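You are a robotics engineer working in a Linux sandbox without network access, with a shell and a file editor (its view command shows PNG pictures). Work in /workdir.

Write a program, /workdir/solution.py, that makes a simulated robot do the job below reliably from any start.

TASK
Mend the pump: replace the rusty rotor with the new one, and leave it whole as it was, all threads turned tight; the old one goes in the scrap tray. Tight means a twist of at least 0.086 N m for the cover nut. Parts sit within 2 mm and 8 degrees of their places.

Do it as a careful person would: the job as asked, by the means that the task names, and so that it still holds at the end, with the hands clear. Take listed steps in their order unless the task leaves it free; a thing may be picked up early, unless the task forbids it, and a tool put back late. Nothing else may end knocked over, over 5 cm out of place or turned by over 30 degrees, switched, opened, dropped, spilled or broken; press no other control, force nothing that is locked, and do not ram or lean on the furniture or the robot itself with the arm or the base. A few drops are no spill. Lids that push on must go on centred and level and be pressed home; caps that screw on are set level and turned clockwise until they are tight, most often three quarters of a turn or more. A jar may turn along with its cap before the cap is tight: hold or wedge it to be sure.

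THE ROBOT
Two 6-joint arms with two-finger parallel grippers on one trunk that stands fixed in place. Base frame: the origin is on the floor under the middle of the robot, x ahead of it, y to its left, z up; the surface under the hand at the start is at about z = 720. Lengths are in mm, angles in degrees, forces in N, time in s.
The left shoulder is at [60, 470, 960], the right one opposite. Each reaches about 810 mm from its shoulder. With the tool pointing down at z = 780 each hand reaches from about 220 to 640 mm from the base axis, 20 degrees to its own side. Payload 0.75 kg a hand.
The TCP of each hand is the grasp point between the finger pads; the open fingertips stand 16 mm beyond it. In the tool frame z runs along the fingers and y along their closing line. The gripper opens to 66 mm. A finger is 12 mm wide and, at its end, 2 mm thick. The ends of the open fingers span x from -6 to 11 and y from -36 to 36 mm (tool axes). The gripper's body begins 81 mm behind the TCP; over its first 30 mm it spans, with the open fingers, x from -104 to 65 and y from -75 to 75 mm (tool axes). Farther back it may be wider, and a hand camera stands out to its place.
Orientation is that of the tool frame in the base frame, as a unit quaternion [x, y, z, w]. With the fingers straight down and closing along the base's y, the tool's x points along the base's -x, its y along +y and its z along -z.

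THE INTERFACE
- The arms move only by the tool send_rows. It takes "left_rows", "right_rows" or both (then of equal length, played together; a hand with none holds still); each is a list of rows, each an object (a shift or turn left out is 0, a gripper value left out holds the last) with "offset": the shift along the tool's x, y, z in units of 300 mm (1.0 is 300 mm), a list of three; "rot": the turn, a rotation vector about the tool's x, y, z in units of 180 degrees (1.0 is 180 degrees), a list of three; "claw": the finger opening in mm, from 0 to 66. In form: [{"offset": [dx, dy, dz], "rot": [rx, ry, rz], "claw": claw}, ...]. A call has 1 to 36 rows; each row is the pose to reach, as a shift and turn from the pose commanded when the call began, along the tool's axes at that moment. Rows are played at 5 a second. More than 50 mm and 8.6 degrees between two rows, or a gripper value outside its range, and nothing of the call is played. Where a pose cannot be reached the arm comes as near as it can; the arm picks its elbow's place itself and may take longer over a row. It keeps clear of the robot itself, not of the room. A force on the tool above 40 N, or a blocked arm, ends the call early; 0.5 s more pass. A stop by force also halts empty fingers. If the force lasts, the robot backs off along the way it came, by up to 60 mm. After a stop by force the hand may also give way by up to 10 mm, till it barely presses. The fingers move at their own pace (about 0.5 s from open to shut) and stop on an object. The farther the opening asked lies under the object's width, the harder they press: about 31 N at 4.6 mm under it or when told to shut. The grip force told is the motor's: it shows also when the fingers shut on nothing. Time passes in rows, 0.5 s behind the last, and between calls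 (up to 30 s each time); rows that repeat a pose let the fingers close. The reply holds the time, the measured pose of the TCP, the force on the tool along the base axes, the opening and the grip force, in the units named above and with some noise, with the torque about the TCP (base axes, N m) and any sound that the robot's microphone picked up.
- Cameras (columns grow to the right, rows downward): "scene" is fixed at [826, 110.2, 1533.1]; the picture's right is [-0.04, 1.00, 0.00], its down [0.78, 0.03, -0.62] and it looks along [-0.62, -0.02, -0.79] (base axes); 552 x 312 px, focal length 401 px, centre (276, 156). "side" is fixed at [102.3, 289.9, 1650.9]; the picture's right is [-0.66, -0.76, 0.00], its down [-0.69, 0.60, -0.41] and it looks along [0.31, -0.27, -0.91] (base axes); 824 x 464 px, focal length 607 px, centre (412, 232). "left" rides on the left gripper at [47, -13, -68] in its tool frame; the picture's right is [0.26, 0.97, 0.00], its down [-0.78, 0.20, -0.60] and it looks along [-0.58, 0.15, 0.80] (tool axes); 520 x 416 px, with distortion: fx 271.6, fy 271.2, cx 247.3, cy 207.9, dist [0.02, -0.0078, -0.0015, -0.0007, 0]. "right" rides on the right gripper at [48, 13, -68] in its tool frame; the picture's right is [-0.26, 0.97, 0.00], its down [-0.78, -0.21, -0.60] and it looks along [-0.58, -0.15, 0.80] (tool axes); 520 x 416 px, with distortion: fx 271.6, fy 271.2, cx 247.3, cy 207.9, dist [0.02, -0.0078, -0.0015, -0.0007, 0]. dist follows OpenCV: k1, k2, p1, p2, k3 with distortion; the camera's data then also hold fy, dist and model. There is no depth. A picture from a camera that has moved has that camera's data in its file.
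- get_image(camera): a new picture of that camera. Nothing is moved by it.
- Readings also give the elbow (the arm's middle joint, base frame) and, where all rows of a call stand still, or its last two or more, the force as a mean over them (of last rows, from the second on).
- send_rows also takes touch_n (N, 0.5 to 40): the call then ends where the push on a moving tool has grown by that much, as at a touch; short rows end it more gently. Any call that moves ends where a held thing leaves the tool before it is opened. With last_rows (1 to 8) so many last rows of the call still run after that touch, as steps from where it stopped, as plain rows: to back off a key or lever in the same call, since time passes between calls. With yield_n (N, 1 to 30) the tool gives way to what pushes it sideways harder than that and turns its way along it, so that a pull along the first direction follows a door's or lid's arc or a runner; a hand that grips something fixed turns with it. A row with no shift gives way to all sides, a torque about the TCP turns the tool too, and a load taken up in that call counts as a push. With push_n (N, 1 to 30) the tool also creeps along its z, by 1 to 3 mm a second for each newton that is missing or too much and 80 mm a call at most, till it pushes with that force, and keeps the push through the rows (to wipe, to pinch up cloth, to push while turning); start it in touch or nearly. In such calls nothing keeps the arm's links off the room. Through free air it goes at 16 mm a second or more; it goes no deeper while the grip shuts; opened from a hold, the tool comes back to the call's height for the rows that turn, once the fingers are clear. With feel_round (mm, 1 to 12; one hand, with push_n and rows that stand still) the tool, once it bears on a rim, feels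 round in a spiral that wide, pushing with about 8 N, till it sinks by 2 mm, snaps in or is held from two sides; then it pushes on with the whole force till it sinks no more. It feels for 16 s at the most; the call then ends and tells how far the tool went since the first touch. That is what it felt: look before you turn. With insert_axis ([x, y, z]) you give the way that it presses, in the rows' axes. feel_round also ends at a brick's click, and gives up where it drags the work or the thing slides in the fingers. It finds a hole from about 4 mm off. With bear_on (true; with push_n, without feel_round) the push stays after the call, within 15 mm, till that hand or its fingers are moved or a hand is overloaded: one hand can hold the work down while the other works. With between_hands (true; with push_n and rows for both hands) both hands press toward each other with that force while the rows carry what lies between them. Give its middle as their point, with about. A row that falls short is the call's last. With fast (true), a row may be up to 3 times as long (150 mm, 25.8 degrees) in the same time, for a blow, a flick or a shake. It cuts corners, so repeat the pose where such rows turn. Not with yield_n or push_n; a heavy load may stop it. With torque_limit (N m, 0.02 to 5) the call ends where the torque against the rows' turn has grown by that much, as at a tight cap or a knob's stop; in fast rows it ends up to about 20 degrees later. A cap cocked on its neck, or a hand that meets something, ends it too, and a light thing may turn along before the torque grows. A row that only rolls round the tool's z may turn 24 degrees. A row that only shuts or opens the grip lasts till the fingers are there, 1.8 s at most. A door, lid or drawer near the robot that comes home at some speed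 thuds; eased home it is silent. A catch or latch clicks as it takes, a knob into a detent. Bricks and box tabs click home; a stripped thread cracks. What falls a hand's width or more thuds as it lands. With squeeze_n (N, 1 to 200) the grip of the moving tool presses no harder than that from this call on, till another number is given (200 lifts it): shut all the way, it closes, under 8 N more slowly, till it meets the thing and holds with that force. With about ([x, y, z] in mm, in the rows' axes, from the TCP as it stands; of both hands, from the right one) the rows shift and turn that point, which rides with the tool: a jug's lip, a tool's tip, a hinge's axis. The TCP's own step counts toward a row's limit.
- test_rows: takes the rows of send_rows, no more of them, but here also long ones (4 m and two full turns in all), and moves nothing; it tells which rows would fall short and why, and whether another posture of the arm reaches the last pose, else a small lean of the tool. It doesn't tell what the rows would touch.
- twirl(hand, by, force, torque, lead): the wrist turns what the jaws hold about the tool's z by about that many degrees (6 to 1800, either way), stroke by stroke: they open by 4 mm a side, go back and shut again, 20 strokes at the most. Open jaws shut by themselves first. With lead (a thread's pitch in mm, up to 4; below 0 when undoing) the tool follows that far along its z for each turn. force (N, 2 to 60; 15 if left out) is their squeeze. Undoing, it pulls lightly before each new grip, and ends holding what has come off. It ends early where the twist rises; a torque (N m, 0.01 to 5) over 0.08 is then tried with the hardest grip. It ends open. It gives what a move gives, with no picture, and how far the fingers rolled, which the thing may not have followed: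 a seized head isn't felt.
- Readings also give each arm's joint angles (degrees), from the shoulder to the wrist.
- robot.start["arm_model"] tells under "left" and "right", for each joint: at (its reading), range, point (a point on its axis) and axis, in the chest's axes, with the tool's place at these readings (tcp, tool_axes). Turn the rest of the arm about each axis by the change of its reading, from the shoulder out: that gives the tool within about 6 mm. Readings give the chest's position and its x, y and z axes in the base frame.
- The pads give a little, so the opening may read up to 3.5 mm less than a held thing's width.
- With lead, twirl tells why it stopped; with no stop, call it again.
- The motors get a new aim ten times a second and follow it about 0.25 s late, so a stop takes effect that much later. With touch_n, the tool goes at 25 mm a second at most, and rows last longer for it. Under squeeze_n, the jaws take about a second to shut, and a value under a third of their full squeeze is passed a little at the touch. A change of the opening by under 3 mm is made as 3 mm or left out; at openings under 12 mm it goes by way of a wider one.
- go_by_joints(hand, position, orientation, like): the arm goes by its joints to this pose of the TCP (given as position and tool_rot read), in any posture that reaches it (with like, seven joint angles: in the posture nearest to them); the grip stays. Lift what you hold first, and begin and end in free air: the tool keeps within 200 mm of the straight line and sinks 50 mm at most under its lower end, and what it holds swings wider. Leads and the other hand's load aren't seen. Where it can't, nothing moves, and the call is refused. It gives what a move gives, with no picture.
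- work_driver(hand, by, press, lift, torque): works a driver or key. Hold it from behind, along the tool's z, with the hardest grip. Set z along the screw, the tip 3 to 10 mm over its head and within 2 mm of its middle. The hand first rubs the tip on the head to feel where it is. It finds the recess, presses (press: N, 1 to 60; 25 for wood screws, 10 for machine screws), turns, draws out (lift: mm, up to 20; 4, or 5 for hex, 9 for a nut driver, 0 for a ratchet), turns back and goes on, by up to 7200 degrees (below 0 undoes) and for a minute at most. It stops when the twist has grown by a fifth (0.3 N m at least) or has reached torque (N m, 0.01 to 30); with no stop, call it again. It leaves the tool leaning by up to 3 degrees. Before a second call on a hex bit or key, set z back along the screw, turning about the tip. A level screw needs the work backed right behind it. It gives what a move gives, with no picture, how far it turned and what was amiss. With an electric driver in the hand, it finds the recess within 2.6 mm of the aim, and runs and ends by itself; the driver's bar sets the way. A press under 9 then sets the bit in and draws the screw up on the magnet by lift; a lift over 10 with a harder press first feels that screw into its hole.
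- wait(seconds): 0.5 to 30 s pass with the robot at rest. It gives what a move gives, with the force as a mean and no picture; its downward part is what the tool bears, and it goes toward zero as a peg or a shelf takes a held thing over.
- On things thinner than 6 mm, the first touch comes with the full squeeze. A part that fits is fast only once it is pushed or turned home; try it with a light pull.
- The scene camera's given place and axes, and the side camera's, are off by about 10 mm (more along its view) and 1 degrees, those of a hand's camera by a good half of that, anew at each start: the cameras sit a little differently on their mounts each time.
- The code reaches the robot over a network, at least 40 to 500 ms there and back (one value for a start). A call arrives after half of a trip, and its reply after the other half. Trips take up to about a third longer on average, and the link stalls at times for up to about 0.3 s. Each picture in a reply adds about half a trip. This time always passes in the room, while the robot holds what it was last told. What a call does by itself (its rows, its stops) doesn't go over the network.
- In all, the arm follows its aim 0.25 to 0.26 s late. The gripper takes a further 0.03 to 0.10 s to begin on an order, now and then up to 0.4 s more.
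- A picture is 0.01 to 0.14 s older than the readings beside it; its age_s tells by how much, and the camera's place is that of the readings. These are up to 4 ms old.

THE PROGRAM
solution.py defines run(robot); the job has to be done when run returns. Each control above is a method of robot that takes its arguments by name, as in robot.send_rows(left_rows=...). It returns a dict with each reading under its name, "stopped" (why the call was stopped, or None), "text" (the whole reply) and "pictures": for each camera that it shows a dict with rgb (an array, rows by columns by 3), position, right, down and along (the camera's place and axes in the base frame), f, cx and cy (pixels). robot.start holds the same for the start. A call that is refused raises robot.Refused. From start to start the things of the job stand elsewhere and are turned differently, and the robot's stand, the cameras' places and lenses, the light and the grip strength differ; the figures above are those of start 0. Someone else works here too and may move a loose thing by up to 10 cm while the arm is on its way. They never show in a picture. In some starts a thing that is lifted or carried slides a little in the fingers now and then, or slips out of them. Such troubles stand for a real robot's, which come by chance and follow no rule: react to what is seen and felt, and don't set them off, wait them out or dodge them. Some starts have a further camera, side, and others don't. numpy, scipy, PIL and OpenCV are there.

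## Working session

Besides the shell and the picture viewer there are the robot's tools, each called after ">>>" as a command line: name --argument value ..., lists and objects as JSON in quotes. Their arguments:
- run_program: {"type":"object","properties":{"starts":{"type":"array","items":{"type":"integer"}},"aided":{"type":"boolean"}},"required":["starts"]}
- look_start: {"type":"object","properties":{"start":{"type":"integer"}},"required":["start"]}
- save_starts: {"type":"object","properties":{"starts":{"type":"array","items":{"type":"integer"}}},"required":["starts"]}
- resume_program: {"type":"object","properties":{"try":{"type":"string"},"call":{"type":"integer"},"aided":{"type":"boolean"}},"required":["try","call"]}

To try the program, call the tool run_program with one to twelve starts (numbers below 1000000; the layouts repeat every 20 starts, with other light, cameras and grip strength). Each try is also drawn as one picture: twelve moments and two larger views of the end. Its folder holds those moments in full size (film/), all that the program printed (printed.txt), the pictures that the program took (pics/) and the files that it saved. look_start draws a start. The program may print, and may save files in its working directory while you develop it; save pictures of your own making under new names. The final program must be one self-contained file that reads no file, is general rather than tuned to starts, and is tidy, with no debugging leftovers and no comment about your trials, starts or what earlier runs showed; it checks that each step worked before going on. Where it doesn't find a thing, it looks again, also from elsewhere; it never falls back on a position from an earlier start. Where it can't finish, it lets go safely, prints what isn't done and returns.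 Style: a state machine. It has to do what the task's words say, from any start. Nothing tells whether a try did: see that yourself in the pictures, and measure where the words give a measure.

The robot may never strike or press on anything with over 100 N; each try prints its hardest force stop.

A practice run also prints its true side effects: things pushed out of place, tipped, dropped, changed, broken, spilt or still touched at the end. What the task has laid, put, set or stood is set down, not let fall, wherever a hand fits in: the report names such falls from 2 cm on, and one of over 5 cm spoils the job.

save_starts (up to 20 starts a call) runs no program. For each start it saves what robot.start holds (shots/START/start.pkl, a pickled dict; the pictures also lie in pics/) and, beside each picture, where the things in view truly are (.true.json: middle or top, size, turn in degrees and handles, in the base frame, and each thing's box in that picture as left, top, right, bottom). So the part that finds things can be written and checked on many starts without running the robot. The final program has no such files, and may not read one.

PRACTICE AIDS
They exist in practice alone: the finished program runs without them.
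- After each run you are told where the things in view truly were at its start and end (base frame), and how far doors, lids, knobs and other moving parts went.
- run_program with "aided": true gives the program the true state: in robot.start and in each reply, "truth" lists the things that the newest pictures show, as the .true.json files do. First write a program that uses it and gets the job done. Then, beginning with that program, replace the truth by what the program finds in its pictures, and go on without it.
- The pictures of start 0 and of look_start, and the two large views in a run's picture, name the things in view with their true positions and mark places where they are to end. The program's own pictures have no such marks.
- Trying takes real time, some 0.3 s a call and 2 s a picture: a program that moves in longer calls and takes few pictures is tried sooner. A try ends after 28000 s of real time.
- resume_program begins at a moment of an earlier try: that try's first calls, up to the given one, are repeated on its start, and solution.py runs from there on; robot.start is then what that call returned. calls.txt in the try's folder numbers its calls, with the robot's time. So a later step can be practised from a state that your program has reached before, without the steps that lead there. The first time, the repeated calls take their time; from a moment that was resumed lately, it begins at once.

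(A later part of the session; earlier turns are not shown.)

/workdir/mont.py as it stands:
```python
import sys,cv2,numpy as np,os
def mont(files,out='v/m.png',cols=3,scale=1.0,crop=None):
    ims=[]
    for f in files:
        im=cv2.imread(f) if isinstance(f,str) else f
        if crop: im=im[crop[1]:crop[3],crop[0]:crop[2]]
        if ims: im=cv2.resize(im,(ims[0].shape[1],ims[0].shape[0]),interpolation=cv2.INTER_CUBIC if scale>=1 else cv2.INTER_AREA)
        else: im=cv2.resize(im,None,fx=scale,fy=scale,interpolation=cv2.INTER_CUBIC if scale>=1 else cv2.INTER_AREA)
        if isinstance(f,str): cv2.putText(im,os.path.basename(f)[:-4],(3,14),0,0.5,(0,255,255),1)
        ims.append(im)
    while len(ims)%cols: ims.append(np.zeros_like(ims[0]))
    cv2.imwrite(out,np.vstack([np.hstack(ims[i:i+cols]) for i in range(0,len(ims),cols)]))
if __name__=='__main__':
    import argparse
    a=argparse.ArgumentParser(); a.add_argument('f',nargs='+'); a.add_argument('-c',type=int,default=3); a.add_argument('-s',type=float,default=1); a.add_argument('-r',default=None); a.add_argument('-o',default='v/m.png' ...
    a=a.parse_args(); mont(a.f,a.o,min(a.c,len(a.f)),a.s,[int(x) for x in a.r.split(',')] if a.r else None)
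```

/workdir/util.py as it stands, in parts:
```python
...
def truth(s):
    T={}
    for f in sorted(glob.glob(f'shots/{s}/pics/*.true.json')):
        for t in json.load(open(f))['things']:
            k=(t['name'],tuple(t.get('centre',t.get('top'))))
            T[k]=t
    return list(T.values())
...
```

View /workdir/v/m.png

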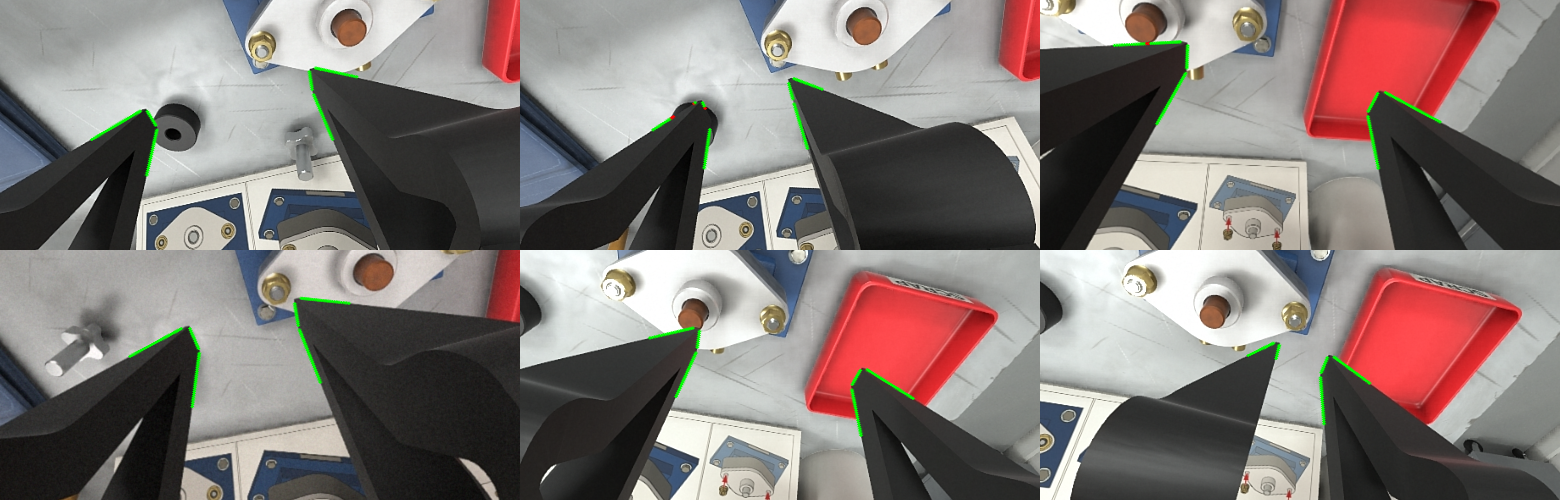

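```bash
cd /workdir; mkdir -p src
cat > src/a_geom.py <<'E'
"""Replace the rusty rotor of the oil pump with the new one.

Lengths are in mm and angles in degrees. Unless said otherwise, places are given in the bench
frame: its origin is on the table under the pump's shaft, y runs through the two studs, z is up.
A pose is a 4 x 4 matrix.
"""
import cv2
import numpy as np
from scipy.spatial.transform import Rotation

# ---------------------------------------------------------------- geometry

UP = np.array([0.0, 0.0, 1.0])
DOWN = np.diag([-1.0, 1.0, -1.0])


class Trouble(Exception):
    """A step didn't work."""


def unit(v):
    return v / np.maximum(np.linalg.norm(v, axis=-1, keepdims=True), 1e-9)


def norm(v):
    return float(np.linalg.norm(v))


def turn(vector):
    """The rotation matrix of a rotation vector."""
    return cv2.Rodrigues(np.radians(np.array(vector, float)))[0]


def turn_vector(matrix):
    return Rotation.from_matrix(matrix).as_rotvec(degrees=True)


def turn_y(angle):
    return turn([0, angle, 0])


def turn_z(angle):
    return turn([0, 0, angle])


def turn_onto(a, b):
    """The shortest rotation that takes direction a to direction b."""
    axis = np.cross(a, b)
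    return turn(unit(axis) * np.degrees(np.arctan2(norm(axis), a @ b)))


def wrap(angle, period=360.0):
    return (angle + period / 2) % period - period / 2


def pose(place=(0, 0, 0), rotation=np.eye(3)):
    result = np.eye(4)
    result[:3, :3], result[:3, 3] = rotation, place
    return result


def inverse(a):
    return pose(-a[:3, :3].T @ a[:3, 3], a[:3, :3].T)


def apply(a, points):
    return np.asarray(points, float) @ a[:3, :3].T + a[:3, 3]


def nudged(a, change):
    """The pose shifted by change[:3] and turned about its own origin by change[3:]."""
    return pose(a[:3, 3] + change[:3], turn(change[3:6]) @ a[:3, :3])


def difference(a, b):
    """The change that nudges b into a."""
    return np.r_[a[:3, 3] - b[:3, 3], turn_vector(a[:3, :3] @ b[:3, :3].T)]


def raised(a, height):
    return pose([0, 0, height]) @ a


def heading(v):
    return float(np.degrees(np.arctan2(v[1], v[0])))


def yaw_of(a):
    return heading(a[:3, 0])


def tilt_of(a):
    return float(np.degrees(np.arccos(np.clip(a[2, 2], -1, 1))))


def circle(radius, centre=(0, 0), corners=32):
    angles = np.arange(corners) * 2 * np.pi / corners
    return np.c_[np.cos(angles), np.sin(angles)] * radius + centre


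def rectangle(half_x, half_y, centre=(0, 0)):
    return np.array([(-1, -1), (1, -1), (1, 1), (-1, 1)]) * [float(half_x), half_y] + centre


def hull(points):
    return points[cv2.convexHull(points.astype(np.float32), returnPoints=False)[:, 0]]


def grid(xs, ys, zs):
    return np.stack(np.meshgrid(xs, ys, zs, indexing="ij"), -1).reshape(-1, 3).astype(float)


E
cat > src/b_vision.py <<'E'
# ---------------------------------------------------------------- pictures and edge fitting

class View:
    """A picture with its lens, its camera's pose and the colour maps that edges are sought in."""

    def __init__(self, picture):
        self.focal = np.array([picture["f"], picture.get("fy", picture["f"])])
        self.centre = np.array([picture["cx"], picture["cy"]])
        self.dist = np.array(picture.get("dist", np.zeros(5)), float)
        u, _, v = np.linalg.svd(np.array([picture["right"], picture["down"], picture["along"]]).T)
        self.camera = pose(picture["position"], u @ v)
        image = cv2.GaussianBlur(picture["rgb"].astype(np.float32), (0, 0), 0.7)
        self.size = np.array(image.shape[1::-1])
        high, low = image.max(2), image.min(2)
        grey = (high - low < 0.2 * high) & (low > 80) & (high < 245)
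        if grey.sum() > 500:
            image *= 170 / np.median(image[grey], 0)
        red, green, blue = cv2.split(image)
        light = (red + green + blue) / 3
        self.maps = {"light": light, "dark": -light, "any": light, "value": image.max(2),
                     "blue": np.maximum(blue - red, 0), "red": np.maximum(red - green, 0),
                     "brass": np.maximum(green - blue, 0), "free": np.ones_like(light)}

    def project(self, points, camera=None):
        camera = self.camera if camera is None else camera
        local = (points - camera[:3, 3]) @ camera[:3, :3]
        depth = np.maximum(local[..., 2], 1)
        x, y = local[..., 0] / depth, local[..., 1] / depth
        r = np.minimum(x * x + y * y, 2.5)
        k1, k2, p1, p2, k3 = self.dist
        gain = 1 + r * (k1 + r * (k2 + r * k3)) + 2 * np.clip(p1 * y + p2 * x, -0.01, 0.01)
        return np.stack([x * gain + p2 * r, y * gain + p1 * r], -1) * self.focal + self.centre

    def sample(self, image, pixels):
        """Values of a map, given by name or as an array, at pixels; 0 outside the picture."""
        image = self.maps[image] if isinstance(image, str) else image
        flat = np.clip(pixels, -9, 9000).reshape(-1, 2).astype(np.float32)
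        block = np.pad(flat, ((0, 1024 - len(flat) % 1024), (0, 0))).reshape(-1, 1024, 2)
        values = cv2.remap(image, block, None, cv2.INTER_LINEAR)
        return values.ravel()[:len(flat)].reshape(pixels.shape[:-1])

    def shows(self, pixels):
        within = np.all((pixels > 3) & (pixels < self.size - 4), axis=-1)
        return within & (self.sample("free", pixels) > 0.99)

    def share(self, colour, least, full):
        """A map from 0 to 1 of how clearly each pixel has a colour."""
        ratio = self.maps[colour] / (self.maps["light"] + 10)
        return np.clip((ratio - least) / (full - least), 0, 1)

    def blank(self, corners, margin=4, camera=None):
        """Leave the convex thing with these corners out of all searches."""
        outline = cv2.convexHull(np.clip(self.project(corners, camera), -9000, 9000).astype(np.int32))
        cv2.fillConvexPoly(self.maps["free"], outline, 0)
        cv2.polylines(self.maps["free"], [outline], True, 0, 2 * margin + 1)

    def find_edges(self, camera, colour, points, outward, along, reach):
        """Seek the edge across the outline at each point: whether found, where, and its normal."""
        pixels = self.project(points, camera)
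        tangent = unit(self.project(points + 0.1 * along, camera) - pixels)
        normal = np.c_[tangent[:, 1], -tangent[:, 0]]
        away = self.project(points + 0.1 * outward, camera) - pixels
        normal *= np.where((away * normal).sum(1) < 0, -1, 1)[:, None]
        steps = np.arange(-reach - 1, reach + 1.01, 0.5)
        line = pixels[:, None] + steps[None, :, None] * normal[:, None]
        profile = sum(self.sample(colour, line + k * tangent[:, None]) for k in (-1, 0, 1)) / 3
        drop = (profile[:, :-4] - profile[:, 4:]) * self.shows(line[:, 2:-2])
        drop, steps = np.abs(drop) if colour == "any" else drop, steps[2:-2]
        best = np.argmax(drop * np.exp(-0.5 * (steps / reach) ** 2), 1)
        inner = np.clip(best, 1, len(steps) - 2)
        before, peak, after = (drop[np.arange(len(points)), inner + k] for k in (-1, 0, 1))
        fraction = 0.5 * (before - after) / np.minimum(before - 2 * peak + after, -1e-6)
        offset = steps[inner] + 0.5 * np.clip(fraction, -1, 1)
        found = (best == inner) & (peak > (6 if colour == "any" else 9)) & (before > 0) & (after > 0)
        return found, pixels + offset[:, None] * normal, normal


class Solid:
    """A prism, or a tapered one, between two counter-clockwise polygons.

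    colour names the map in which its edges show; without one it only hides other solids.
    With lid, the rim of its top is used instead of its silhouette.
    """

    def __init__(self, polygon, low, high, colour=None, lid=False, step=2.0, upper=None):
        self.colour, self.lid = colour, lid
        count = len(polygon)
        foot = np.c_[polygon, np.full(count, float(low))]
        top = np.c_[polygon if upper is None else upper, np.full(count, float(high))]
        self.corners = np.r_[foot, top]
        self.normals = np.r_[unit(np.cross(np.roll(foot, -1, 0) - foot, top - foot)), [-UP, UP]]
        self.offsets = (self.normals * np.r_[foot, foot[:1], top[:1]]).sum(1)
        points, along, faces = [], [], []
        for ring, cap in ((foot, count), (top, count + 1)):
            sides = np.roll(ring, -1, 0) - ring
            run = np.r_[0, np.cumsum(np.linalg.norm(sides, axis=1))]
            marks = np.arange(step / 2, run[-1], step)
            side = np.searchsorted(run, marks) - 1
            points.append(ring[side] + unit(sides[side]) * (marks - run[side])[:, None])
            along.append(unit(sides[side]))
            faces.append(np.c_[side, np.full(len(side), cap)])
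        for share in np.arange(step / 2, high - low, step) / (high - low):
            points.append(foot + share * (top - foot))
            along.append(unit(top - foot))
            faces.append(np.c_[np.arange(count), np.roll(np.arange(count), 1)])
        self.points, self.along, self.faces = map(np.concatenate, (points, along, faces))

    def outline(self, eye):
        front = self.normals @ eye > self.offsets
        if self.lid:
            chosen = (self.faces[:, 1] == len(front) - 1) & front[-1]
            outward = self.normals[self.faces[chosen, 0]]
        else:
            chosen = front[self.faces[:, 0]] != front[self.faces[:, 1]]
            outward = unit(self.normals[self.faces[chosen]].sum(1))
        return self.points[chosen], outward, self.along[chosen]

    def hides(self, points, eye, margin=1.0):
        gap = points @ self.normals.T - self.offsets
        gap[:, :-2] -= np.minimum(margin, gap.max(1) - 0.2)[:, None]
        rate = (eye - points) @ self.normals.T
        crossing = -gap / np.where(np.abs(rate) < 1e-9, 1e-9, rate)
        enter = np.where(rate < 0, crossing, 0).max(1)
        return enter < np.where(rate >= 0, crossing, 1).min(1) - 1e-6


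def visible_edges(view, solids, camera):
    """Yield colour, points, outward and along directions of each outline that the view shows."""
    eye = camera[:3, 3]
    for solid in solids:
        if solid.colour:
            points, outward, along = solid.outline(eye)
            seen = view.shows(view.project(points, camera))
            for other in solids:
                if other is not solid:
                    seen &= ~other.hides(points, eye)
            if seen.any():
                yield solid.colour, points[seen], outward[seen], along[seen]


class Fit:
    """Fits parameters so that the outlines of solids lie on the edges in pictures.

    Each shot is a view, solids, and a function that gives the camera's pose in the solids' frame
    from the parameters. The result is values with their covariance; hits counts the outline points
    that lie on an edge, and score is their share of the visible ones.
    """

    def __init__(self, shots, prior, covariance, reaches, guess=None):
        self.values = np.array(prior if guess is None else guess, float)
        self.covariance, self.hits, self.score = covariance, 0, 0.0
        belief = np.linalg.inv(covariance)
        for reach in reaches:
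            self.matches, expected = self._match(shots, reach)
            if not self.matches:
                return
            scale = max(reach / 5, 0.4)
            for _ in range(3):
                errors = self._errors(self.values)
                slopes = np.array([(self._errors(self.values + step) - errors) * 1e3
                                   for step in np.eye(len(prior)) * 1e-3]).T
                weighted = slopes.T / (9 * (scale ** 2 + errors ** 2))
                self.covariance = np.linalg.inv(weighted @ slopes + belief)
                self.values -= self.covariance @ (weighted @ errors + belief @ (self.values - prior))
        self.hits = int((np.abs(self._errors(self.values)) < 1.0).sum())
        self.score = self.hits / expected

    def _match(self, shots, reach):
        matches, expected = [], 0
        for view, solids, camera_of in shots:
            camera, pieces = camera_of(self.values), []
            for colour, points, outward, along in visible_edges(view, solids, camera):
                found, pixels, normal = view.find_edges(camera, colour, points, outward, along, reach)
                expected += len(points)
                if found.any():
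                    pieces.append((points[found], pixels[found], normal[found]))
            if pieces:
                matches.append((view, camera_of, *map(np.concatenate, zip(*pieces))))
        return matches, expected

    def _errors(self, values):
        return np.concatenate([((view.project(points, camera_of(values)) - pixels) * normal).sum(1)
                               for view, camera_of, points, pixels, normal in self.matches])


def spread(*deviations):
    return np.diag(np.square(np.hstack(deviations).astype(float)))


# ---------------------------------------------------------------- shapes of the things

STUD_Y = 48.0
BODY_TOP = 54.0
COVER_TOP = 62.0
ROTOR_FOOT = 30.0
FINGER_END = 15.6

LOZENGE = hull(np.r_[circle(36.9, corners=72), circle(10.9, (0, STUD_Y)), circle(10.9, (0, -STUD_Y))])
PLATE = Solid(rectangle(41.75, 71.7), 0, 9.4, "blue", step=3)
PORTS = Solid(rectangle(58, 24), 34, 50)
BODY = Solid(LOZENGE, 30, BODY_TOP)
OPEN_PUMP = [PLATE, PORTS, Solid(LOZENGE, 30, BODY_TOP, "any", lid=True)]
SHUT_PUMP = [PLATE, PORTS, BODY, Solid(LOZENGE, BODY_TOP, COVER_TOP, "light", lid=True),
             Solid(circle(13), COVER_TOP, 78), Solid(circle(7), 78, 92),
             *(Solid(circle(8.5, (0, y)), COVER_TOP, 73) for y in (-STUD_Y, STUD_Y))]
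RUSTY_END = Solid(circle(6.7), 78, 91.4, "red", step=1.5)


def fingers(opening, length=22.0, colour=None):
    """The tapered ends of the two fingers, in the tool frame."""
    def section(side, back):
        x0, x1 = -2.1 - 0.348 * back, 7.81 + 0.198 * back
        y0, y1 = opening / 2 - 0.05 + 0.092 * back, opening / 2 + 1.67 + 0.432 * back
        return rectangle((x1 - x0) / 2, (y1 - y0) / 2, ((x0 + x1) / 2, side * (y0 + y1) / 2))

    solids = [Solid(section(side, length), FINGER_END - length, FINGER_END, colour, step=0.8,
                    upper=section(side, 0)) for side in (-1, 1)]
    for solid in solids:
        real = solid.points[:, 2] > FINGER_END - length + 0.1
        solid.points, solid.along, solid.faces = solid.points[real], solid.along[real], solid.faces[real]
    return solids


def pump_likeness(view, places):
    """How much of the pump's blue plate and light top the view shows at each pose."""
    floor = grid(np.arange(-57, 58, 7.6), np.arange(-87, 88, 7.9), [9])
    blue = view.share("blue", 0.15, 0.45)
    eye = apply(inverse(places[len(places) // 2]), view.camera[:3, 3])
    plate = (np.abs(floor[:, 0]) < 42) & (np.abs(floor[:, 1]) < 72) & ~BODY.hides(floor, eye)
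    points = floor @ places[:, :3, :3].transpose(0, 2, 1) + places[:, None, :3, 3]
    return view.sample(blue, view.project(points)) @ np.where(plate, 1.0, -1.0) / max(plate.sum(), 1)


def shifted_poses(places, rotation=np.eye(3)):
    result = np.tile(pose(rotation=rotation), (len(places), 1, 1))
    result[:, :3, 3] = places
    return result


def find_pump(views, table_height):
    """The pump's rough pose in the frame of the views' cameras, or None."""
    places = grid(np.arange(180, 680, 3), np.arange(-450, 450, 3), [table_height])
    rust = 0
    for view in views:
        brown = view.share("red", 0.25, 0.5) * view.share("brass", 0.05, 0.15)
        spot = cv2.GaussianBlur(brown, (0, 0), 2) - cv2.GaussianBlur(brown, (0, 0), 8)
        rust = np.maximum(rust, view.sample(spot, view.project(places + 87 * UP)))
    best, best_score = None, 0.4
    for _ in range(8):
        centre = places[rust.argmax()]
        rust[np.linalg.norm(places - centre, axis=1) < 25] = 0
        near = centre + grid(np.arange(-24, 25, 6), np.arange(-24, 25, 6), [0])
        for yaw in range(-90, 90, 10):
            tried = shifted_poses(near, turn_z(yaw))
            scores = sum(np.maximum(pump_likeness(view, tried), 0) for view in views)
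            if scores.max() > best_score:
                best, best_score = tried[scores.argmax()], scores.max()
    return best


E
cat > src/c_arm.py <<'E'
# ---------------------------------------------------------------- an arm with its hand camera

UPPER_ARM = np.array([59.55, 0.0, 300.0])
FOREARM = 300.0
HAND = 199.7
JOINT_LOW = np.array([-170, -100, 22, -170, -100, -172])
JOINT_HIGH = np.array([170, 69, 175, 170, 124, 172])
CLEAR = 135.0


class Arm:
    """Moves one hand in the bench frame, though its joints are soft, sticky and misread.

    The calibration holds six joint offsets, a shift of the arm's foot, and the shift and turn of
    the camera on its mount. Every sight of the pump or the fingers refines it.
    """

    def __init__(self, robot, name, bench):
        self.robot, self.name = robot, name
        self.sign = -1 if name == "left" else 1
        start = robot.start
        self.shoulder = np.add(start["arm_model"][name]["point"][1], np.round(start["chest position"]))
        self.base = inverse(bench)
        self.calibration = np.zeros(15)
        self.doubt = spread([4, 0.7, 1, 3, 3, 4], [30, 30, 10], [8] * 3, [0.7] * 3)
        self._read(start)
        self.command = self._forward(self.joints)
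        self.command_known = False
        self.mount = inverse(self.command) @ View(start["pictures"][name]).camera

    # Kinematics and readings

    def _forward(self, joints):
        axes = turn_z(self.sign * joints[0]) @ turn_y(joints[1])
        place = self.shoulder + axes @ UPPER_ARM
        axes = axes @ turn_y(joints[2])
        place = place + axes[:, 2] * FOREARM
        axes = axes @ turn_z(self.sign * joints[3]) @ turn_y(joints[4]) @ turn_z(self.sign * joints[5])
        return pose(place + axes[:, 2] * HAND, axes)

    def _backward(self, tool):
        wrist = tool[:3, 3] - HAND * tool[:3, 2] - self.shoulder
        upper, crank = norm(UPPER_ARM), np.arctan2(UPPER_ARM[0], UPPER_ARM[2])
        bend = np.arccos(np.clip((wrist @ wrist - upper ** 2 - FOREARM ** 2) / (2 * upper * FOREARM), -1, 1))
        lean = (np.arctan2(norm(wrist[:2]), wrist[2])
                - np.arctan2(FOREARM * np.sin(bend), upper + FOREARM * np.cos(bend)))
        rest = (turn_z(heading(wrist)) @ turn_y(np.degrees(lean + bend))).T @ tool[:3, :3]
        return np.array([self.sign * heading(wrist), np.degrees(lean - crank), np.degrees(bend + crank),
                         self.sign * heading(rest[:, 2]), tilt_of(rest),
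                         self.sign * heading([-rest[2, 0], rest[2, 1]])])

    def _slopes(self, joints):
        here = self._forward(joints)
        return np.array([difference(self._forward(joints + step), here) for step in np.eye(6) * 1e-3]).T * 1e3

    def _read(self, reply):
        """Take in a reply; the tool's pose sharpens the coarsely rounded joint angles."""
        self.reply = {key: value for key, value in reply.items() if key != "pictures"}
        joints = np.delete(reply[self.name + "_joint angles"], 2)
        tool = pose(reply[self.name + "_position"], Rotation.from_quat(reply[self.name + "_tool_rot"]).as_matrix())
        slopes = self._slopes(joints)
        error = difference(tool, self._forward(joints))
        self.joints = joints + np.linalg.solve(slopes.T @ slopes + 4 * np.eye(6), slopes.T @ error)
        self.opening = reply[self.name + "_width"]

    def _tool(self, calibration):
        return pose(calibration[6:9]) @ self.base @ self._forward(self.joints + calibration[:6])

    def _lens(self, calibration):
        return nudged(self.mount, calibration[9:])

    @property
    def tool(self):
        """Where the tool truly is."""
        return self._tool(self.calibration)

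    def joints_for(self, goal):
        return self._backward(inverse(pose(self.calibration[6:9]) @ self.base) @ goal) - self.calibration[:6]

    def reaches(self, goal, spare=0.0):
        joints = self.joints_for(goal)
        return bool(np.all((joints > JOINT_LOW + spare) & (joints < JOINT_HIGH)))

    def upright(self, place, yaw=0.0):
        """The tool pointing down at a place, turned by yaw from the robot's forward direction."""
        return pose(place, turn_z(yaw + yaw_of(self.base)) @ DOWN)

    # Motion

    def _friction(self, joints):
        """How far each joint sags from its command, and half the band in which it sticks."""
        tool = self._forward(joints)
        sag = 1.07 + 0.004 * (norm((tool[:3, 3] - self.shoulder)[:2]) - 410)
        return np.array([0, sag, 0.35, 0, 0, 0]), np.array([0.09, sag - 0.27, 0.4, 0.12, 0.12, 0.12])

    def _send(self, joints, pace=25.0, hold=0, opening=None, **options):
        """Command a straight move to the pose of these joint angles."""
        goal = self._forward(joints)
        change = difference(inverse(self.command) @ goal, pose())
        count = int(max(1, np.ceil(norm(change[:3]) / pace), np.ceil(norm(change[3:]) / 8)))
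        count = min(count, 36 - hold)
        rows = [{"offset": (change[:3] * share / 300).tolist(), "rot": (change[3:] * share / 180).tolist()}
                for share in np.minimum(np.arange(1, count + hold + 1) / count, 1)]
        if opening is not None:
            rows[0]["claw"] = float(opening)
        self._read(self.robot.send_rows(**{self.name + "_rows": rows}, **options))
        self.command = goal
        if self.reply["stopped"] or "out of reach" in self.reply["text"]:
            self.command, self.command_known = self._forward(self.joints), False
            return False
        return True

    def _aim(self, goal):
        """The joint command under which the arm comes to rest at the goal."""
        joints = self.joints_for(goal)
        sag, band = self._friction(joints)
        return joints - sag + band * np.clip((joints - self.joints) / 0.3, -1, 1)

    def move(self, goal, pace=25.0, opening=None):
        """Go to a pose through free air, to within a few millimetres."""
        if not self.reaches(goal):
            raise Trouble(f"the {self.name} hand can't reach that far")
        joints = self._aim(goal)
        if not self.command_known or abs(joints[5] - self.joints[5]) > 120:
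            command = self._forward(joints)
            self._read(self.robot.go_by_joints(
                hand=self.name, position=command[:3, 3].tolist(), like=np.insert(joints, 2, 0).tolist(),
                orientation=Rotation.from_matrix(command[:3, :3]).as_quat().tolist()))
            self.command_known = not self.reply["stopped"]
            self.command = command if self.command_known else self._forward(self.joints)
            if opening is not None:
                self.jaws(opening)
        else:
            self._send(joints, pace, 1, opening)
        if not self.command_known:
            raise Trouble(f"the {self.name} hand was stopped on its way")

    def correct(self, goal):
        """One feedback step toward a near pose, stepping over each joint's sticking band."""
        weights = np.array([3, 3, 3, 1.5, 1.5, 4])
        slopes = self._slopes(self.joints) * weights[:, None]
        error = difference(self._forward(self.joints_for(goal)), self._forward(self.joints)) * weights
        step = np.linalg.solve(slopes.T @ slopes + 2 * np.eye(6), slopes.T @ error)
        sag, band = self._friction(self.joints)
        command = self._backward(self.command)
        slack = np.maximum(band - np.sign(step) * (command + sag - self.joints), 0)
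        urge = np.clip(step / [0.04, 0.15, 0.15, 0.15, 0.1, 0.2], -1, 1) ** 3
        return self._send(command + 0.85 * step + urge * slack, hold=1)

    def settle(self, goal, across=0.5, height=1.5, tries=12):
        """Correct until the tool rests at the goal; tells whether it does."""
        for attempt in range(tries + 1):
            error = difference(goal, self.tool)
            if norm(error[:2]) < across and abs(error[2]) < height and norm(error[3:]) < 1.2:
                return True
            if attempt == tries or not self.correct(goal):
                return False

    def lower(self, goal, step=3.0, across=0.7):
        """Creep straight down to the goal, or until something bears the hand; gives the height left."""
        stuck = 0
        for _ in range(40):
            before = self.tool
            error = difference(goal, before)
            if error[2] > -0.7 or stuck >= 3:
                break
            drop = min(step, -error[2]) * (1.0 if norm(error[:2]) < across else 0.4)
            if not self.correct(raised(goal, -error[2] - drop)):
                break
            stuck = stuck + 1 if before[2, 3] - self.tool[2, 3] < 0.25 and self.pressing() > 0 else 0
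        return self.tool[2, 3] - goal[2, 3]

    def pressing(self):
        """How far the command lies below the tool."""
        return self._forward(self.joints)[2, 3] - self.command[2, 3]

    def relax(self):
        """Centre each joint in its sticking band, so that the hand neither presses nor creeps."""
        self._send(self.joints - self._friction(self.joints)[0], pace=8)

    def jaws(self, opening, squeeze=None):
        options = {} if squeeze is None else {"squeeze_n": squeeze}
        self._read(self.robot.send_rows(**{self.name + "_rows": [{"claw": float(opening)}] * 2}, **options))
        return self.opening

    def twirl(self, **options):
        self._read(self.robot.twirl(hand=self.name, **options))
        self.command = self._forward(self.joints - self._friction(self.joints)[0])
        self.command_known = False
        return self.reply["text"]

    # Sight

    def look(self):
        view = View(self.robot.get_image(camera=self.name)["pictures"][self.name])
        view.tool, view.lens = self.tool, self._lens(self.calibration)
        view.camera = view.tool @ view.lens
        for finger in fingers(self.opening, 55):
            view.blank(finger.corners, 2, view.lens)
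        dark = cv2.morphologyEx((view.maps["value"] < 80).astype(np.uint8), cv2.MORPH_OPEN, np.ones((9, 9)))
        labels = cv2.connectedComponents(dark)[1]
        body = np.isin(labels, labels[-1]) & (dark > 0)
        body[:int(view.project(np.zeros(3), view.lens)[1]) - 40] = False
        view.maps["free"][cv2.dilate(body.astype(np.uint8), np.ones((7, 7))) > 0] = 0
        return view

    def sight_fingers(self):
        """Find the camera's place on the hand from the fingers at three openings."""
        shots = []
        for opening in (20, 42, 66):
            self.jaws(opening)
            view = View(self.robot.get_image(camera=self.name)["pictures"][self.name])
            shots.append((view, fingers(self.opening, colour="dark"), self._lens))
        shifts = grid(np.arange(-18, 19, 1.5), np.arange(-18, 19, 1.5), np.arange(-28, 29, 4)) @ self.mount[:3, :3].T
        contrast = 0
        for view, solids, _ in shots:
            dark = cv2.GaussianBlur((view.maps["value"] < 90).astype(np.float32), (0, 0), 2)
            for _, points, outward, _ in visible_edges(view, solids, self.mount):
                for side in (-1, 1):
                    probes = (points + 2 * side * outward)[::4] - shifts[:, None]
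                    contrast = contrast - side * view.sample(dark, view.project(probes, self.mount)).sum(1)
        guess = np.r_[self.calibration[:9], shifts[np.argmax(contrast)], 0, 0, 0]
        fit = Fit(shots, self.calibration, self.doubt, (10, 6, 3, 2), guess)
        if fit.score > 0.6:
            self.calibration, self.doubt = fit.values, fit.covariance
        return fit.score > 0.6

    def sight_pump(self, solids, view=None, search=0):
        """Refine the calibration on the pump, sought up to search mm from where it should be."""
        view = view or self.look()
        shots = [(view, solids, lambda values: self._tool(values) @ self._lens(values))]
        doubt = self.doubt + spread([0, 0.02, 0.03, 0.08, 0.08, 0.1], [0.25] * 3, [0] * 6)
        guess, reaches = self.calibration.copy(), (8, 4, 2, 2)
        if search:
            steps = np.arange(-search, search + 1, 2.5)
            shifts = grid(steps, steps, [0])
            guess[6:9] -= shifts[pump_likeness(view, shifted_poses(shifts)).argmax()]
            reaches = (16, 12, 8, 8, 5, 3, 2, 2)
        fit = Fit(shots, self.calibration, doubt, reaches, guess)
        if fit.score < 0.5 or fit.hits < 50:
            return False
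        self.calibration, self.doubt = fit.values, fit.covariance
        view.tool, view.lens = self.tool, self._lens(self.calibration)
        view.camera = view.tool @ view.lens
        return True


E
cat > dev.py <<'E'

# ================= development wrapper =================
import pickle as _pk, base64 as _b64, time as _time, traceback as _tb, re as _re
np.set_printoptions(precision=2, suppress=True, linewidth=220)
class _D: n = 0; f = None; views = []; t = 0; truth = None; depth = 0; fits = []
def log(*a):
    print(f"[{_D.n} {_D.t:.0f}s]" + " " * _D.depth, *[fmt(x) for x in a], file=_D.f, flush=True)
def fmt(x):
    if isinstance(x, np.ndarray) and x.shape == (4, 4):
        z = x[:3, 2] * (1 if x[2, 2] > 0 else -1)
        return f"<{x[0,3]:.1f} {x[1,3]:.1f} {x[2,3]:.1f} yaw {yaw_of(x) if x[2,2]>0 else wrap(yaw_of(x)+180):.0f} lean {np.degrees(np.arcsin(z[0])):.1f} {np.degrees(np.arcsin(z[1])):.1f}{'' if x[2,2]>0 else ' v'}>"
    if isinstance(x, (float, np.floating)): return f"{x:.2f}"
    if isinstance(x, (list, tuple)): return "[" + " ".join(fmt(y) for y in x[:6]) + "]" if not (x and isinstance(x[0], Solid)) else "solids"
    if isinstance(x, View): return f"view{getattr(x,'n','')}"
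    if hasattr(x, "name"): return x.name
    if isinstance(x, Fit): return f"Fit({x.hits} {x.score:.2f})"
    return str(x) if isinstance(x, (str, np.ndarray, int, bool, np.bool_, dict, type(None))) else type(x).__name__
class _Proxy:
    def __init__(s, robot): s.r = robot; s.start = robot.start; s.Refused = robot.Refused
    def __getattr__(s, name):
        f = getattr(s.r, name)
        def call(**k):
            try: r = f(**k)
            except s.Refused as e: log("REFUSED", name, str(e)); raise
            _D.n += 1; _D.t = r.get("t", _D.t)
            if name == "get_image":
                r["pictures"][k["camera"]]["n"] = _D.n
                if r.get("truth"):
                    _D.truth = r["truth"]; o = _D.origin
                    line = "; ".join(f"{t['name']} {np.array(t['centre'])-o} y{t['yaw']} t{t['tilt']}" for t in r["truth"] if t["name"] in ("rotor", "rusty rotor", "pump cover", "cover nut") or "ring" in t["name"] or "outer" in t["name"])
                    if line != getattr(_D, "last", None): log("   TRUTH", line)
                    _D.last = line
            else:
                h = k.get("hand") or ("left" if "left_rows" in k else "right")
                ex = [l for l in r["text"].split("\n") if not l.startswith(("t:", "left_", "right_", "chest", "left joints", "right joints", "stops so far"))]
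                if h + "_position" in r: log("   .", name, h, {a: b for a, b in k.items() if not a.endswith("rows") and a not in ("hand", "position", "orientation", "like")} or "", str(r[h + "_position"]), "F", str(r[h + "_contact_force"]), "T", str(r[h + "_torque"]), "w", r[h + "_width"], r[h + "_grasp_force"])
                if ex: log("   SAYS", " | ".join(ex))
            return r
        return call
def _trace(owner, name, extra=None):
    f = getattr(owner, name) if owner else globals()[name]
    def g(*a, **k):
        _D.depth += 1
        try: r = f(*a, **k)
        except Trouble as e: _D.depth -= 1; log(name, *a, "TROUBLE", str(e)); raise
        _D.depth -= 1
        log(name, *a, *[f"{p}={fmt(q)}" for p, q in k.items()], "->", r if not isinstance(r, str) or len(r) < 60 else "", *(extra(*a) if extra else [])); return r
    g.__name__ = name
    if owner: setattr(owner, name, g)
    else: globals()[name] = g
_vi = View.__init__
def _view_init(s, picture):
    _vi(s, picture); s.n = picture.get("n", 0); s.rec = dict(n=s.n, pic={k: v for k, v in picture.items() if k != "rgb"}, png=cv2.imencode(".png", picture["rgb"])[1], d=s.__dict__); _D.views.append(s.rec)
    for old in _D.views[:-12]: _pack(old)
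def _pack(rec):
    if "d" in rec:
        d = rec.pop("d"); rec.update({k: d[k] for k in ("camera", "tool", "lens", "opening") if k in d}); rec["free"] = np.packbits(d["maps"]["free"] > 0.5)
View.__init__ = _view_init
_fi = Fit.__init__
def _fit_init(s, shots, prior, cov, reaches, guess=None):
    _fi(s, shots, prior, cov, reaches, guess)
    log("   fit", [v for v, _, _ in shots], s.hits, s.score, "" if len(prior) < 15 or len(shots) > 1 else difference(shots[0][2](s.values) @ pose([0, 0, 95]), shots[0][2](prior) @ pose([0, 0, 95])))
    for view, camera_of, X, px, nn in s.matches: view.rec.setdefault("fits", []).append((view.project(X, camera_of(s.values)).astype(np.float32), px.astype(np.float32), s.score))
Fit.__init__ = _fit_init
for _n in ("move", "correct", "settle", "lower", "relax", "twirl", "lift", "press", "turn_wrist"):
    if hasattr(Arm, _n): _trace(Arm, _n, lambda s, *a: ["at", s.tool, "press", s.pressing()])
for _n in ("sight_fingers", "sight_pump"): _trace(Arm, _n)
for _n in [n for n in list(globals()) if n.startswith(("find_", "fit_", "free_"))]: _trace(None, _n)
for _n, _f in list(vars(Job).items()):
    if callable(_f) and not _n.startswith("_") and _n not in ("run", "step") + tuple(globals().get("_QUIET", ())): _trace(Job, _n)
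class _Pk(_pk.Pickler):
    def persistent_id(s, o):
        if isinstance(o, _Proxy): return ("robot",)
        if isinstance(o, type) and o.__name__ in globals() and globals()[o.__name__] is o and o is not Rotation: return ("class", o.__name__)
        if isinstance(o, View): return ("view", {k: v for k, v in o.__dict__.items() if k not in ("maps", "rec")}, o.rec["pic"], o.rec["png"], np.packbits(o.maps["free"] > 0.5))
class _Up(_pk.Unpickler):
    def persistent_load(s, i):
        if i[0] == "robot": return _D.robot
        if i[0] == "class": return globals()[i[1]]
        v = View(dict(i[2], rgb=cv2.imdecode(i[3], 1))); v.__dict__.update(i[1]); v.maps["free"] = np.unpackbits(i[4]).reshape(v.maps["free"].shape).astype(np.float32); return v
def checkpoint(job, label):
    log("=== STATE", label)
    with open(f"state_{_D.n}.pkl", "wb") as f: _Pk(f).dump((job, _D.origin))
if hasattr(Job, "step"):
    _step = Job.step
    def _step2(s): checkpoint(s, fmt(s.state)); return _step(s)
    Job.step = _step2
def run(robot):
    import io
    _D.f = open("log.txt", "w"); _D.robot = proxy = _Proxy(robot); t0 = _time.time(); c0 = _time.process_time()
    _D.origin = next((np.array(t["centre"]) - [0, 0, 66] for t in robot.start.get("truth") or [] if t["name"] == "pump cover"), np.zeros(3))
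    try:
        if _RESUME:
            _D.n = _RESUME[0]; job, _D.origin = _Up(io.BytesIO(_b64.b64decode(_RESUME[1]))).load()
        else: job = Job(proxy)
        if "experiment" in globals(): experiment(job, proxy)
        else: job.run()
    except Exception: log("CRASH", _tb.format_exc()); print(_tb.format_exc()[-600:])
    finally:
        log("END real", _time.time() - t0, "cpu", _time.process_time() - c0)
        for rec in _D.views: _pack(rec)
        _pk.dump(_D.views, open("views.pkl", "wb"))
E
cat > build.py <<'E'
import sys,glob,base64,argparse
a=argparse.ArgumentParser(); a.add_argument('--final',action='store_true'); a.add_argument('--resume',nargs=2); a.add_argument('--exp'); a=a.parse_args()
s=''.join(open(f).read() for f in sorted(glob.glob('src/*.py')))
open('sol.py','w').write(s)
if not a.final:
    s+='\n_RESUME='+(repr((int(a.resume[1]),base64.b64encode(open(f'runs/{a.resume[0]}/state_{a.resume[1]}.pkl','rb').read()))) if a.resume else 'None')+'\n'+open('dev.py').read()
    if a.exp: s+=open(a.exp).read()
open('solution.py','w').write(s); exec(compile(s,'solution.py','exec'),{'__name__':'x'})
E
cat > show.py <<'E'
"""show.py RUN n1 n2 ... [-s scale] [-c cols] [-r crop] [-n nofits] : views by call number, with fit overlays"""
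import pickle,cv2,numpy as np,sys
from mont import mont
def recs(run): return {r['n']:r for r in pickle.load(open(f'runs/{run}/views.pkl','rb'))}
def load(r):
    from sol import View
    v=View(dict(r['pic'],rgb=cv2.imdecode(r['png'],1))); v.n=r['n']; v.rgb=cv2.imdecode(r['png'],1)
    for k in('camera','tool','lens','opening'):
        if k in r: setattr(v,k,r[k])
    v.maps['free']=np.unpackbits(r['free']).reshape(v.maps['free'].shape).astype(np.float32); return v
def dots(im,uv,k,col,off=(0,0)):
    for u in np.clip(uv,-2000,2000): cv2.circle(im,tuple(np.round(((u-off+.5)*k-.5)*16).astype(int)),14,col,-1,cv2.LINE_AA,4)
def img(r,k=1,crop=None,fits=True):
    im=cv2.imdecode(r['png'],1)[:,:,::-1]; crop=crop or [0,0,im.shape[1],im.shape[0]]
    im=cv2.resize(im[crop[1]:crop[3],crop[0]:crop[2]],None,fx=k,fy=k,interpolation=cv2.INTER_CUBIC if k>=1 else cv2.INTER_AREA)
    if fits:
        for uv,px,sc in r.get('fits',[]):
            g=np.linalg.norm(uv-px,axis=1)<1.2; dots(im,uv[g],k,(0,255,0),crop[:2]); dots(im,uv[~g],k,(0,0,255),crop[:2])
    cv2.putText(im,str(r['n']),(3,14),0,0.5,(0,255,255),1); return im
if __name__=='__main__':
    import argparse
    a=argparse.ArgumentParser(); a.add_argument('run'); a.add_argument('ns',nargs='*'); a.add_argument('-c',type=int,default=3); a.add_argument('-s',type=float,default=1); a.add_argument('-r'); a.add_argument('-n',action='store_true'); a=a.parse_args()
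    R=recs(a.run); ns=[]
    for n in a.ns: ns+=[m for m in R if int(n.split(':')[0])<=m<=int(n.split(':')[-1])]
    if not ns: print(list(R))
    else: mont([img(R[n],a.s,[int(x) for x in a.r.split(',')] if a.r else None,not a.n) for n in ns],cols=min(a.c,len(ns)))
E
cat > src/d_job.py <<'E'
class Job:
    def __init__(self, robot):
        self.robot = robot
        views = [View(p) for p in robot.start["pictures"].values()]
        self.bench = find_pump(views, 720)
        self.arms = {name: Arm(robot, name, self.bench) for name in ("left", "right")}

    def park(self, arm):
        place = apply(arm.base, [300, -arm.sign * 400, 1010])
        arm.move(arm.upright(place), 45)

    def calibrate(self, arm):
        side = -arm.sign
        place = np.array([-15, side * 55, 165.])
        arm.move(arm.upright(place), 40)
        arm.sight_fingers()
        model = SHUT_PUMP[:5] + SHUT_PUMP[6:] + [RUSTY_END]
        arm.sight_pump(model, search=60)
        for p, yaw in (([-10, side * 50, 150], -side * 80), ([-50, side * 90, 200], -side * 40), ([-15, side * 50, 135], 0)):
            arm.move(arm.upright(p, yaw))
            arm.sight_pump(model, search=10)
E
cat > exp1.py <<'E'
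def experiment(job, robot):
    L, R = job.arms['left'], job.arms['right']
    job.park(L); job.calibrate(R); job.park(R); job.calibrate(L)
    log(L.calibration, np.sqrt(np.diag(L.doubt))); log(R.calibration)
    checkpoint(job, 'calibrated')
    g = L.upright([0, 48, COVER_TOP + 3.2 + FINGER_END])
    L.move(raised(g, 22), opening=26); L.sight_pump(SHUT_PUMP); L.settle(raised(g, 14)); L.sight_pump(SHUT_PUMP)
    L.lower(g); L.sight_pump(SHUT_PUMP); L.relax(); L.jaws(0, 15); L.sight_pump(SHUT_PUMP)
    checkpoint(job, 'gripped')
    L.twirl(by=-360, force=25, lead=-1.25); L.sight_pump(SHUT_PUMP)
    L.twirl(by=-1800, force=25, lead=-1.25); L.sight_pump(SHUT_PUMP)
    checkpoint(job, 'end')
E
python3 build.py --exp exp1.py; python3 -c "
from sol import *; from util import *; import time
for s in range(20):
    d=start(s); t=time.time(); b=find_pump([View(p) for k,p in d['pictures'].items() if k!='side'],720); c=[t['centre'] for t in truth(s) if t['name']=='pump cover'][0]
    print(s,None if b is None else (b[:2,3]-c[:2],round(yaw_of(b))),round(time.time()-t,1),end='; ')
"
```

```text
0 (array([-1., -1.]), 0) 0.7; 1 (array([4., 1.]), 0) 0.7; 2 (array([-1.,  7.]), 0) 0.7; 3 (array([ 0., 13.]), 0) 0.7; 4 (array([13.,  7.]), 10) 0.7; 5 (array([  1., -14.]), 0) 0.7; 6 (array([ 0., -2.]), 0) 0.7; 7 (array([-4.,  0.]), 0) 0.7; 8 (array([8., 6.]), 0) 0.7; 9 (array([-5.,  4.]), -10) 0.7; 10 (array([  4., -22.]), 0) 0.7; 11 (array([ 8., 30.]), 0) 0.7; 12 (array([-9.,  9.]), 0) 0.7; 13 (array([ 2., -5.]), 0) 0.7; 14 (array([-28., -12.]), 0) 0.7; 15 (array([ -9., -15.]), 10) 0.7; 16 (array([-8.,  7.]), 0) 0.8; 17 (array([ 8., -5.]), 0) 0.7; 18 (array([ -1., -18.]), 10) 0.7; 19 (array([0., 2.]), 0) 0.7; 
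```

>>> run_program --starts '[1]' --aided true

```text
start 1: the program ran to its end; ended at 83 s after 51 calls; force stops 0; side effects: none; picture: runs/007_start1/film.png
truly, at the start (base frame, mm): rotor middle [383.0, -211.0, 751.0], turned 112.0 degrees; pump cover middle [320.0, 20.0, 786.0], turned -90.0 degrees; cover nut middle [320.0, 68.0, 788.0], turned -90.0 degrees; cover nut middle [320.0, -28.0, 788.0], turned -90.0 degrees; rusty rotor middle [320.0, 20.0, 781.0], turned -90.0 degrees; scrap top [360.0, 190.0, 724.0], turned -90.0 degrees; scrap tray middle [360.0, 190.0, 735.0], turned -90.0 degrees; rotor rest middle [426.0, -181.0, 731.0], turned -129.0 degrees; kitchen roll middle [570.0, 220.0, 835.0], turned 90.0 degrees; leaflet middle [584.0, -62.0, 853.0], turned -90.0 degrees; folded blue shorts middle [279.0, -462.0, 744.0], turned -89.0 degrees; folded blue shorts middle [283.0, -458.0, 728.0], turned -91.0 degrees
truly, at the end (base frame, mm): rotor middle [383.0, -211.0, 751.0], turned 112.0 degrees; pump cover middle [320.0, 20.0, 786.0], turned -90.0 degrees; cover nut middle [320.0, 68.0, 788.0], turned -6.0 degrees; cover nut middle [320.0, -28.0, 788.0], turned -90.0 degrees; rusty rotor middle [320.0, 20.0, 781.0], turned -90.0 degrees; scrap top [360.0, 190.0, 724.0], turned -90.0 degrees; scrap tray middle [360.0, 190.0, 735.0], turned -90.0 degrees; folded blue shorts middle [279.0, -462.0, 744.0], turned -89.0 degrees; folded blue shorts middle [283.0, -458.0, 728.0], turned -91.0 degrees; rotor rest middle [426.0, -181.0, 731.0], turned -129.0 degrees; leaflet middle [584.0, -62.0, 853.0], turned -90.0 degrees; kitchen roll middle [570.0, 220.0, 835.0], turned 90.0 degrees
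```

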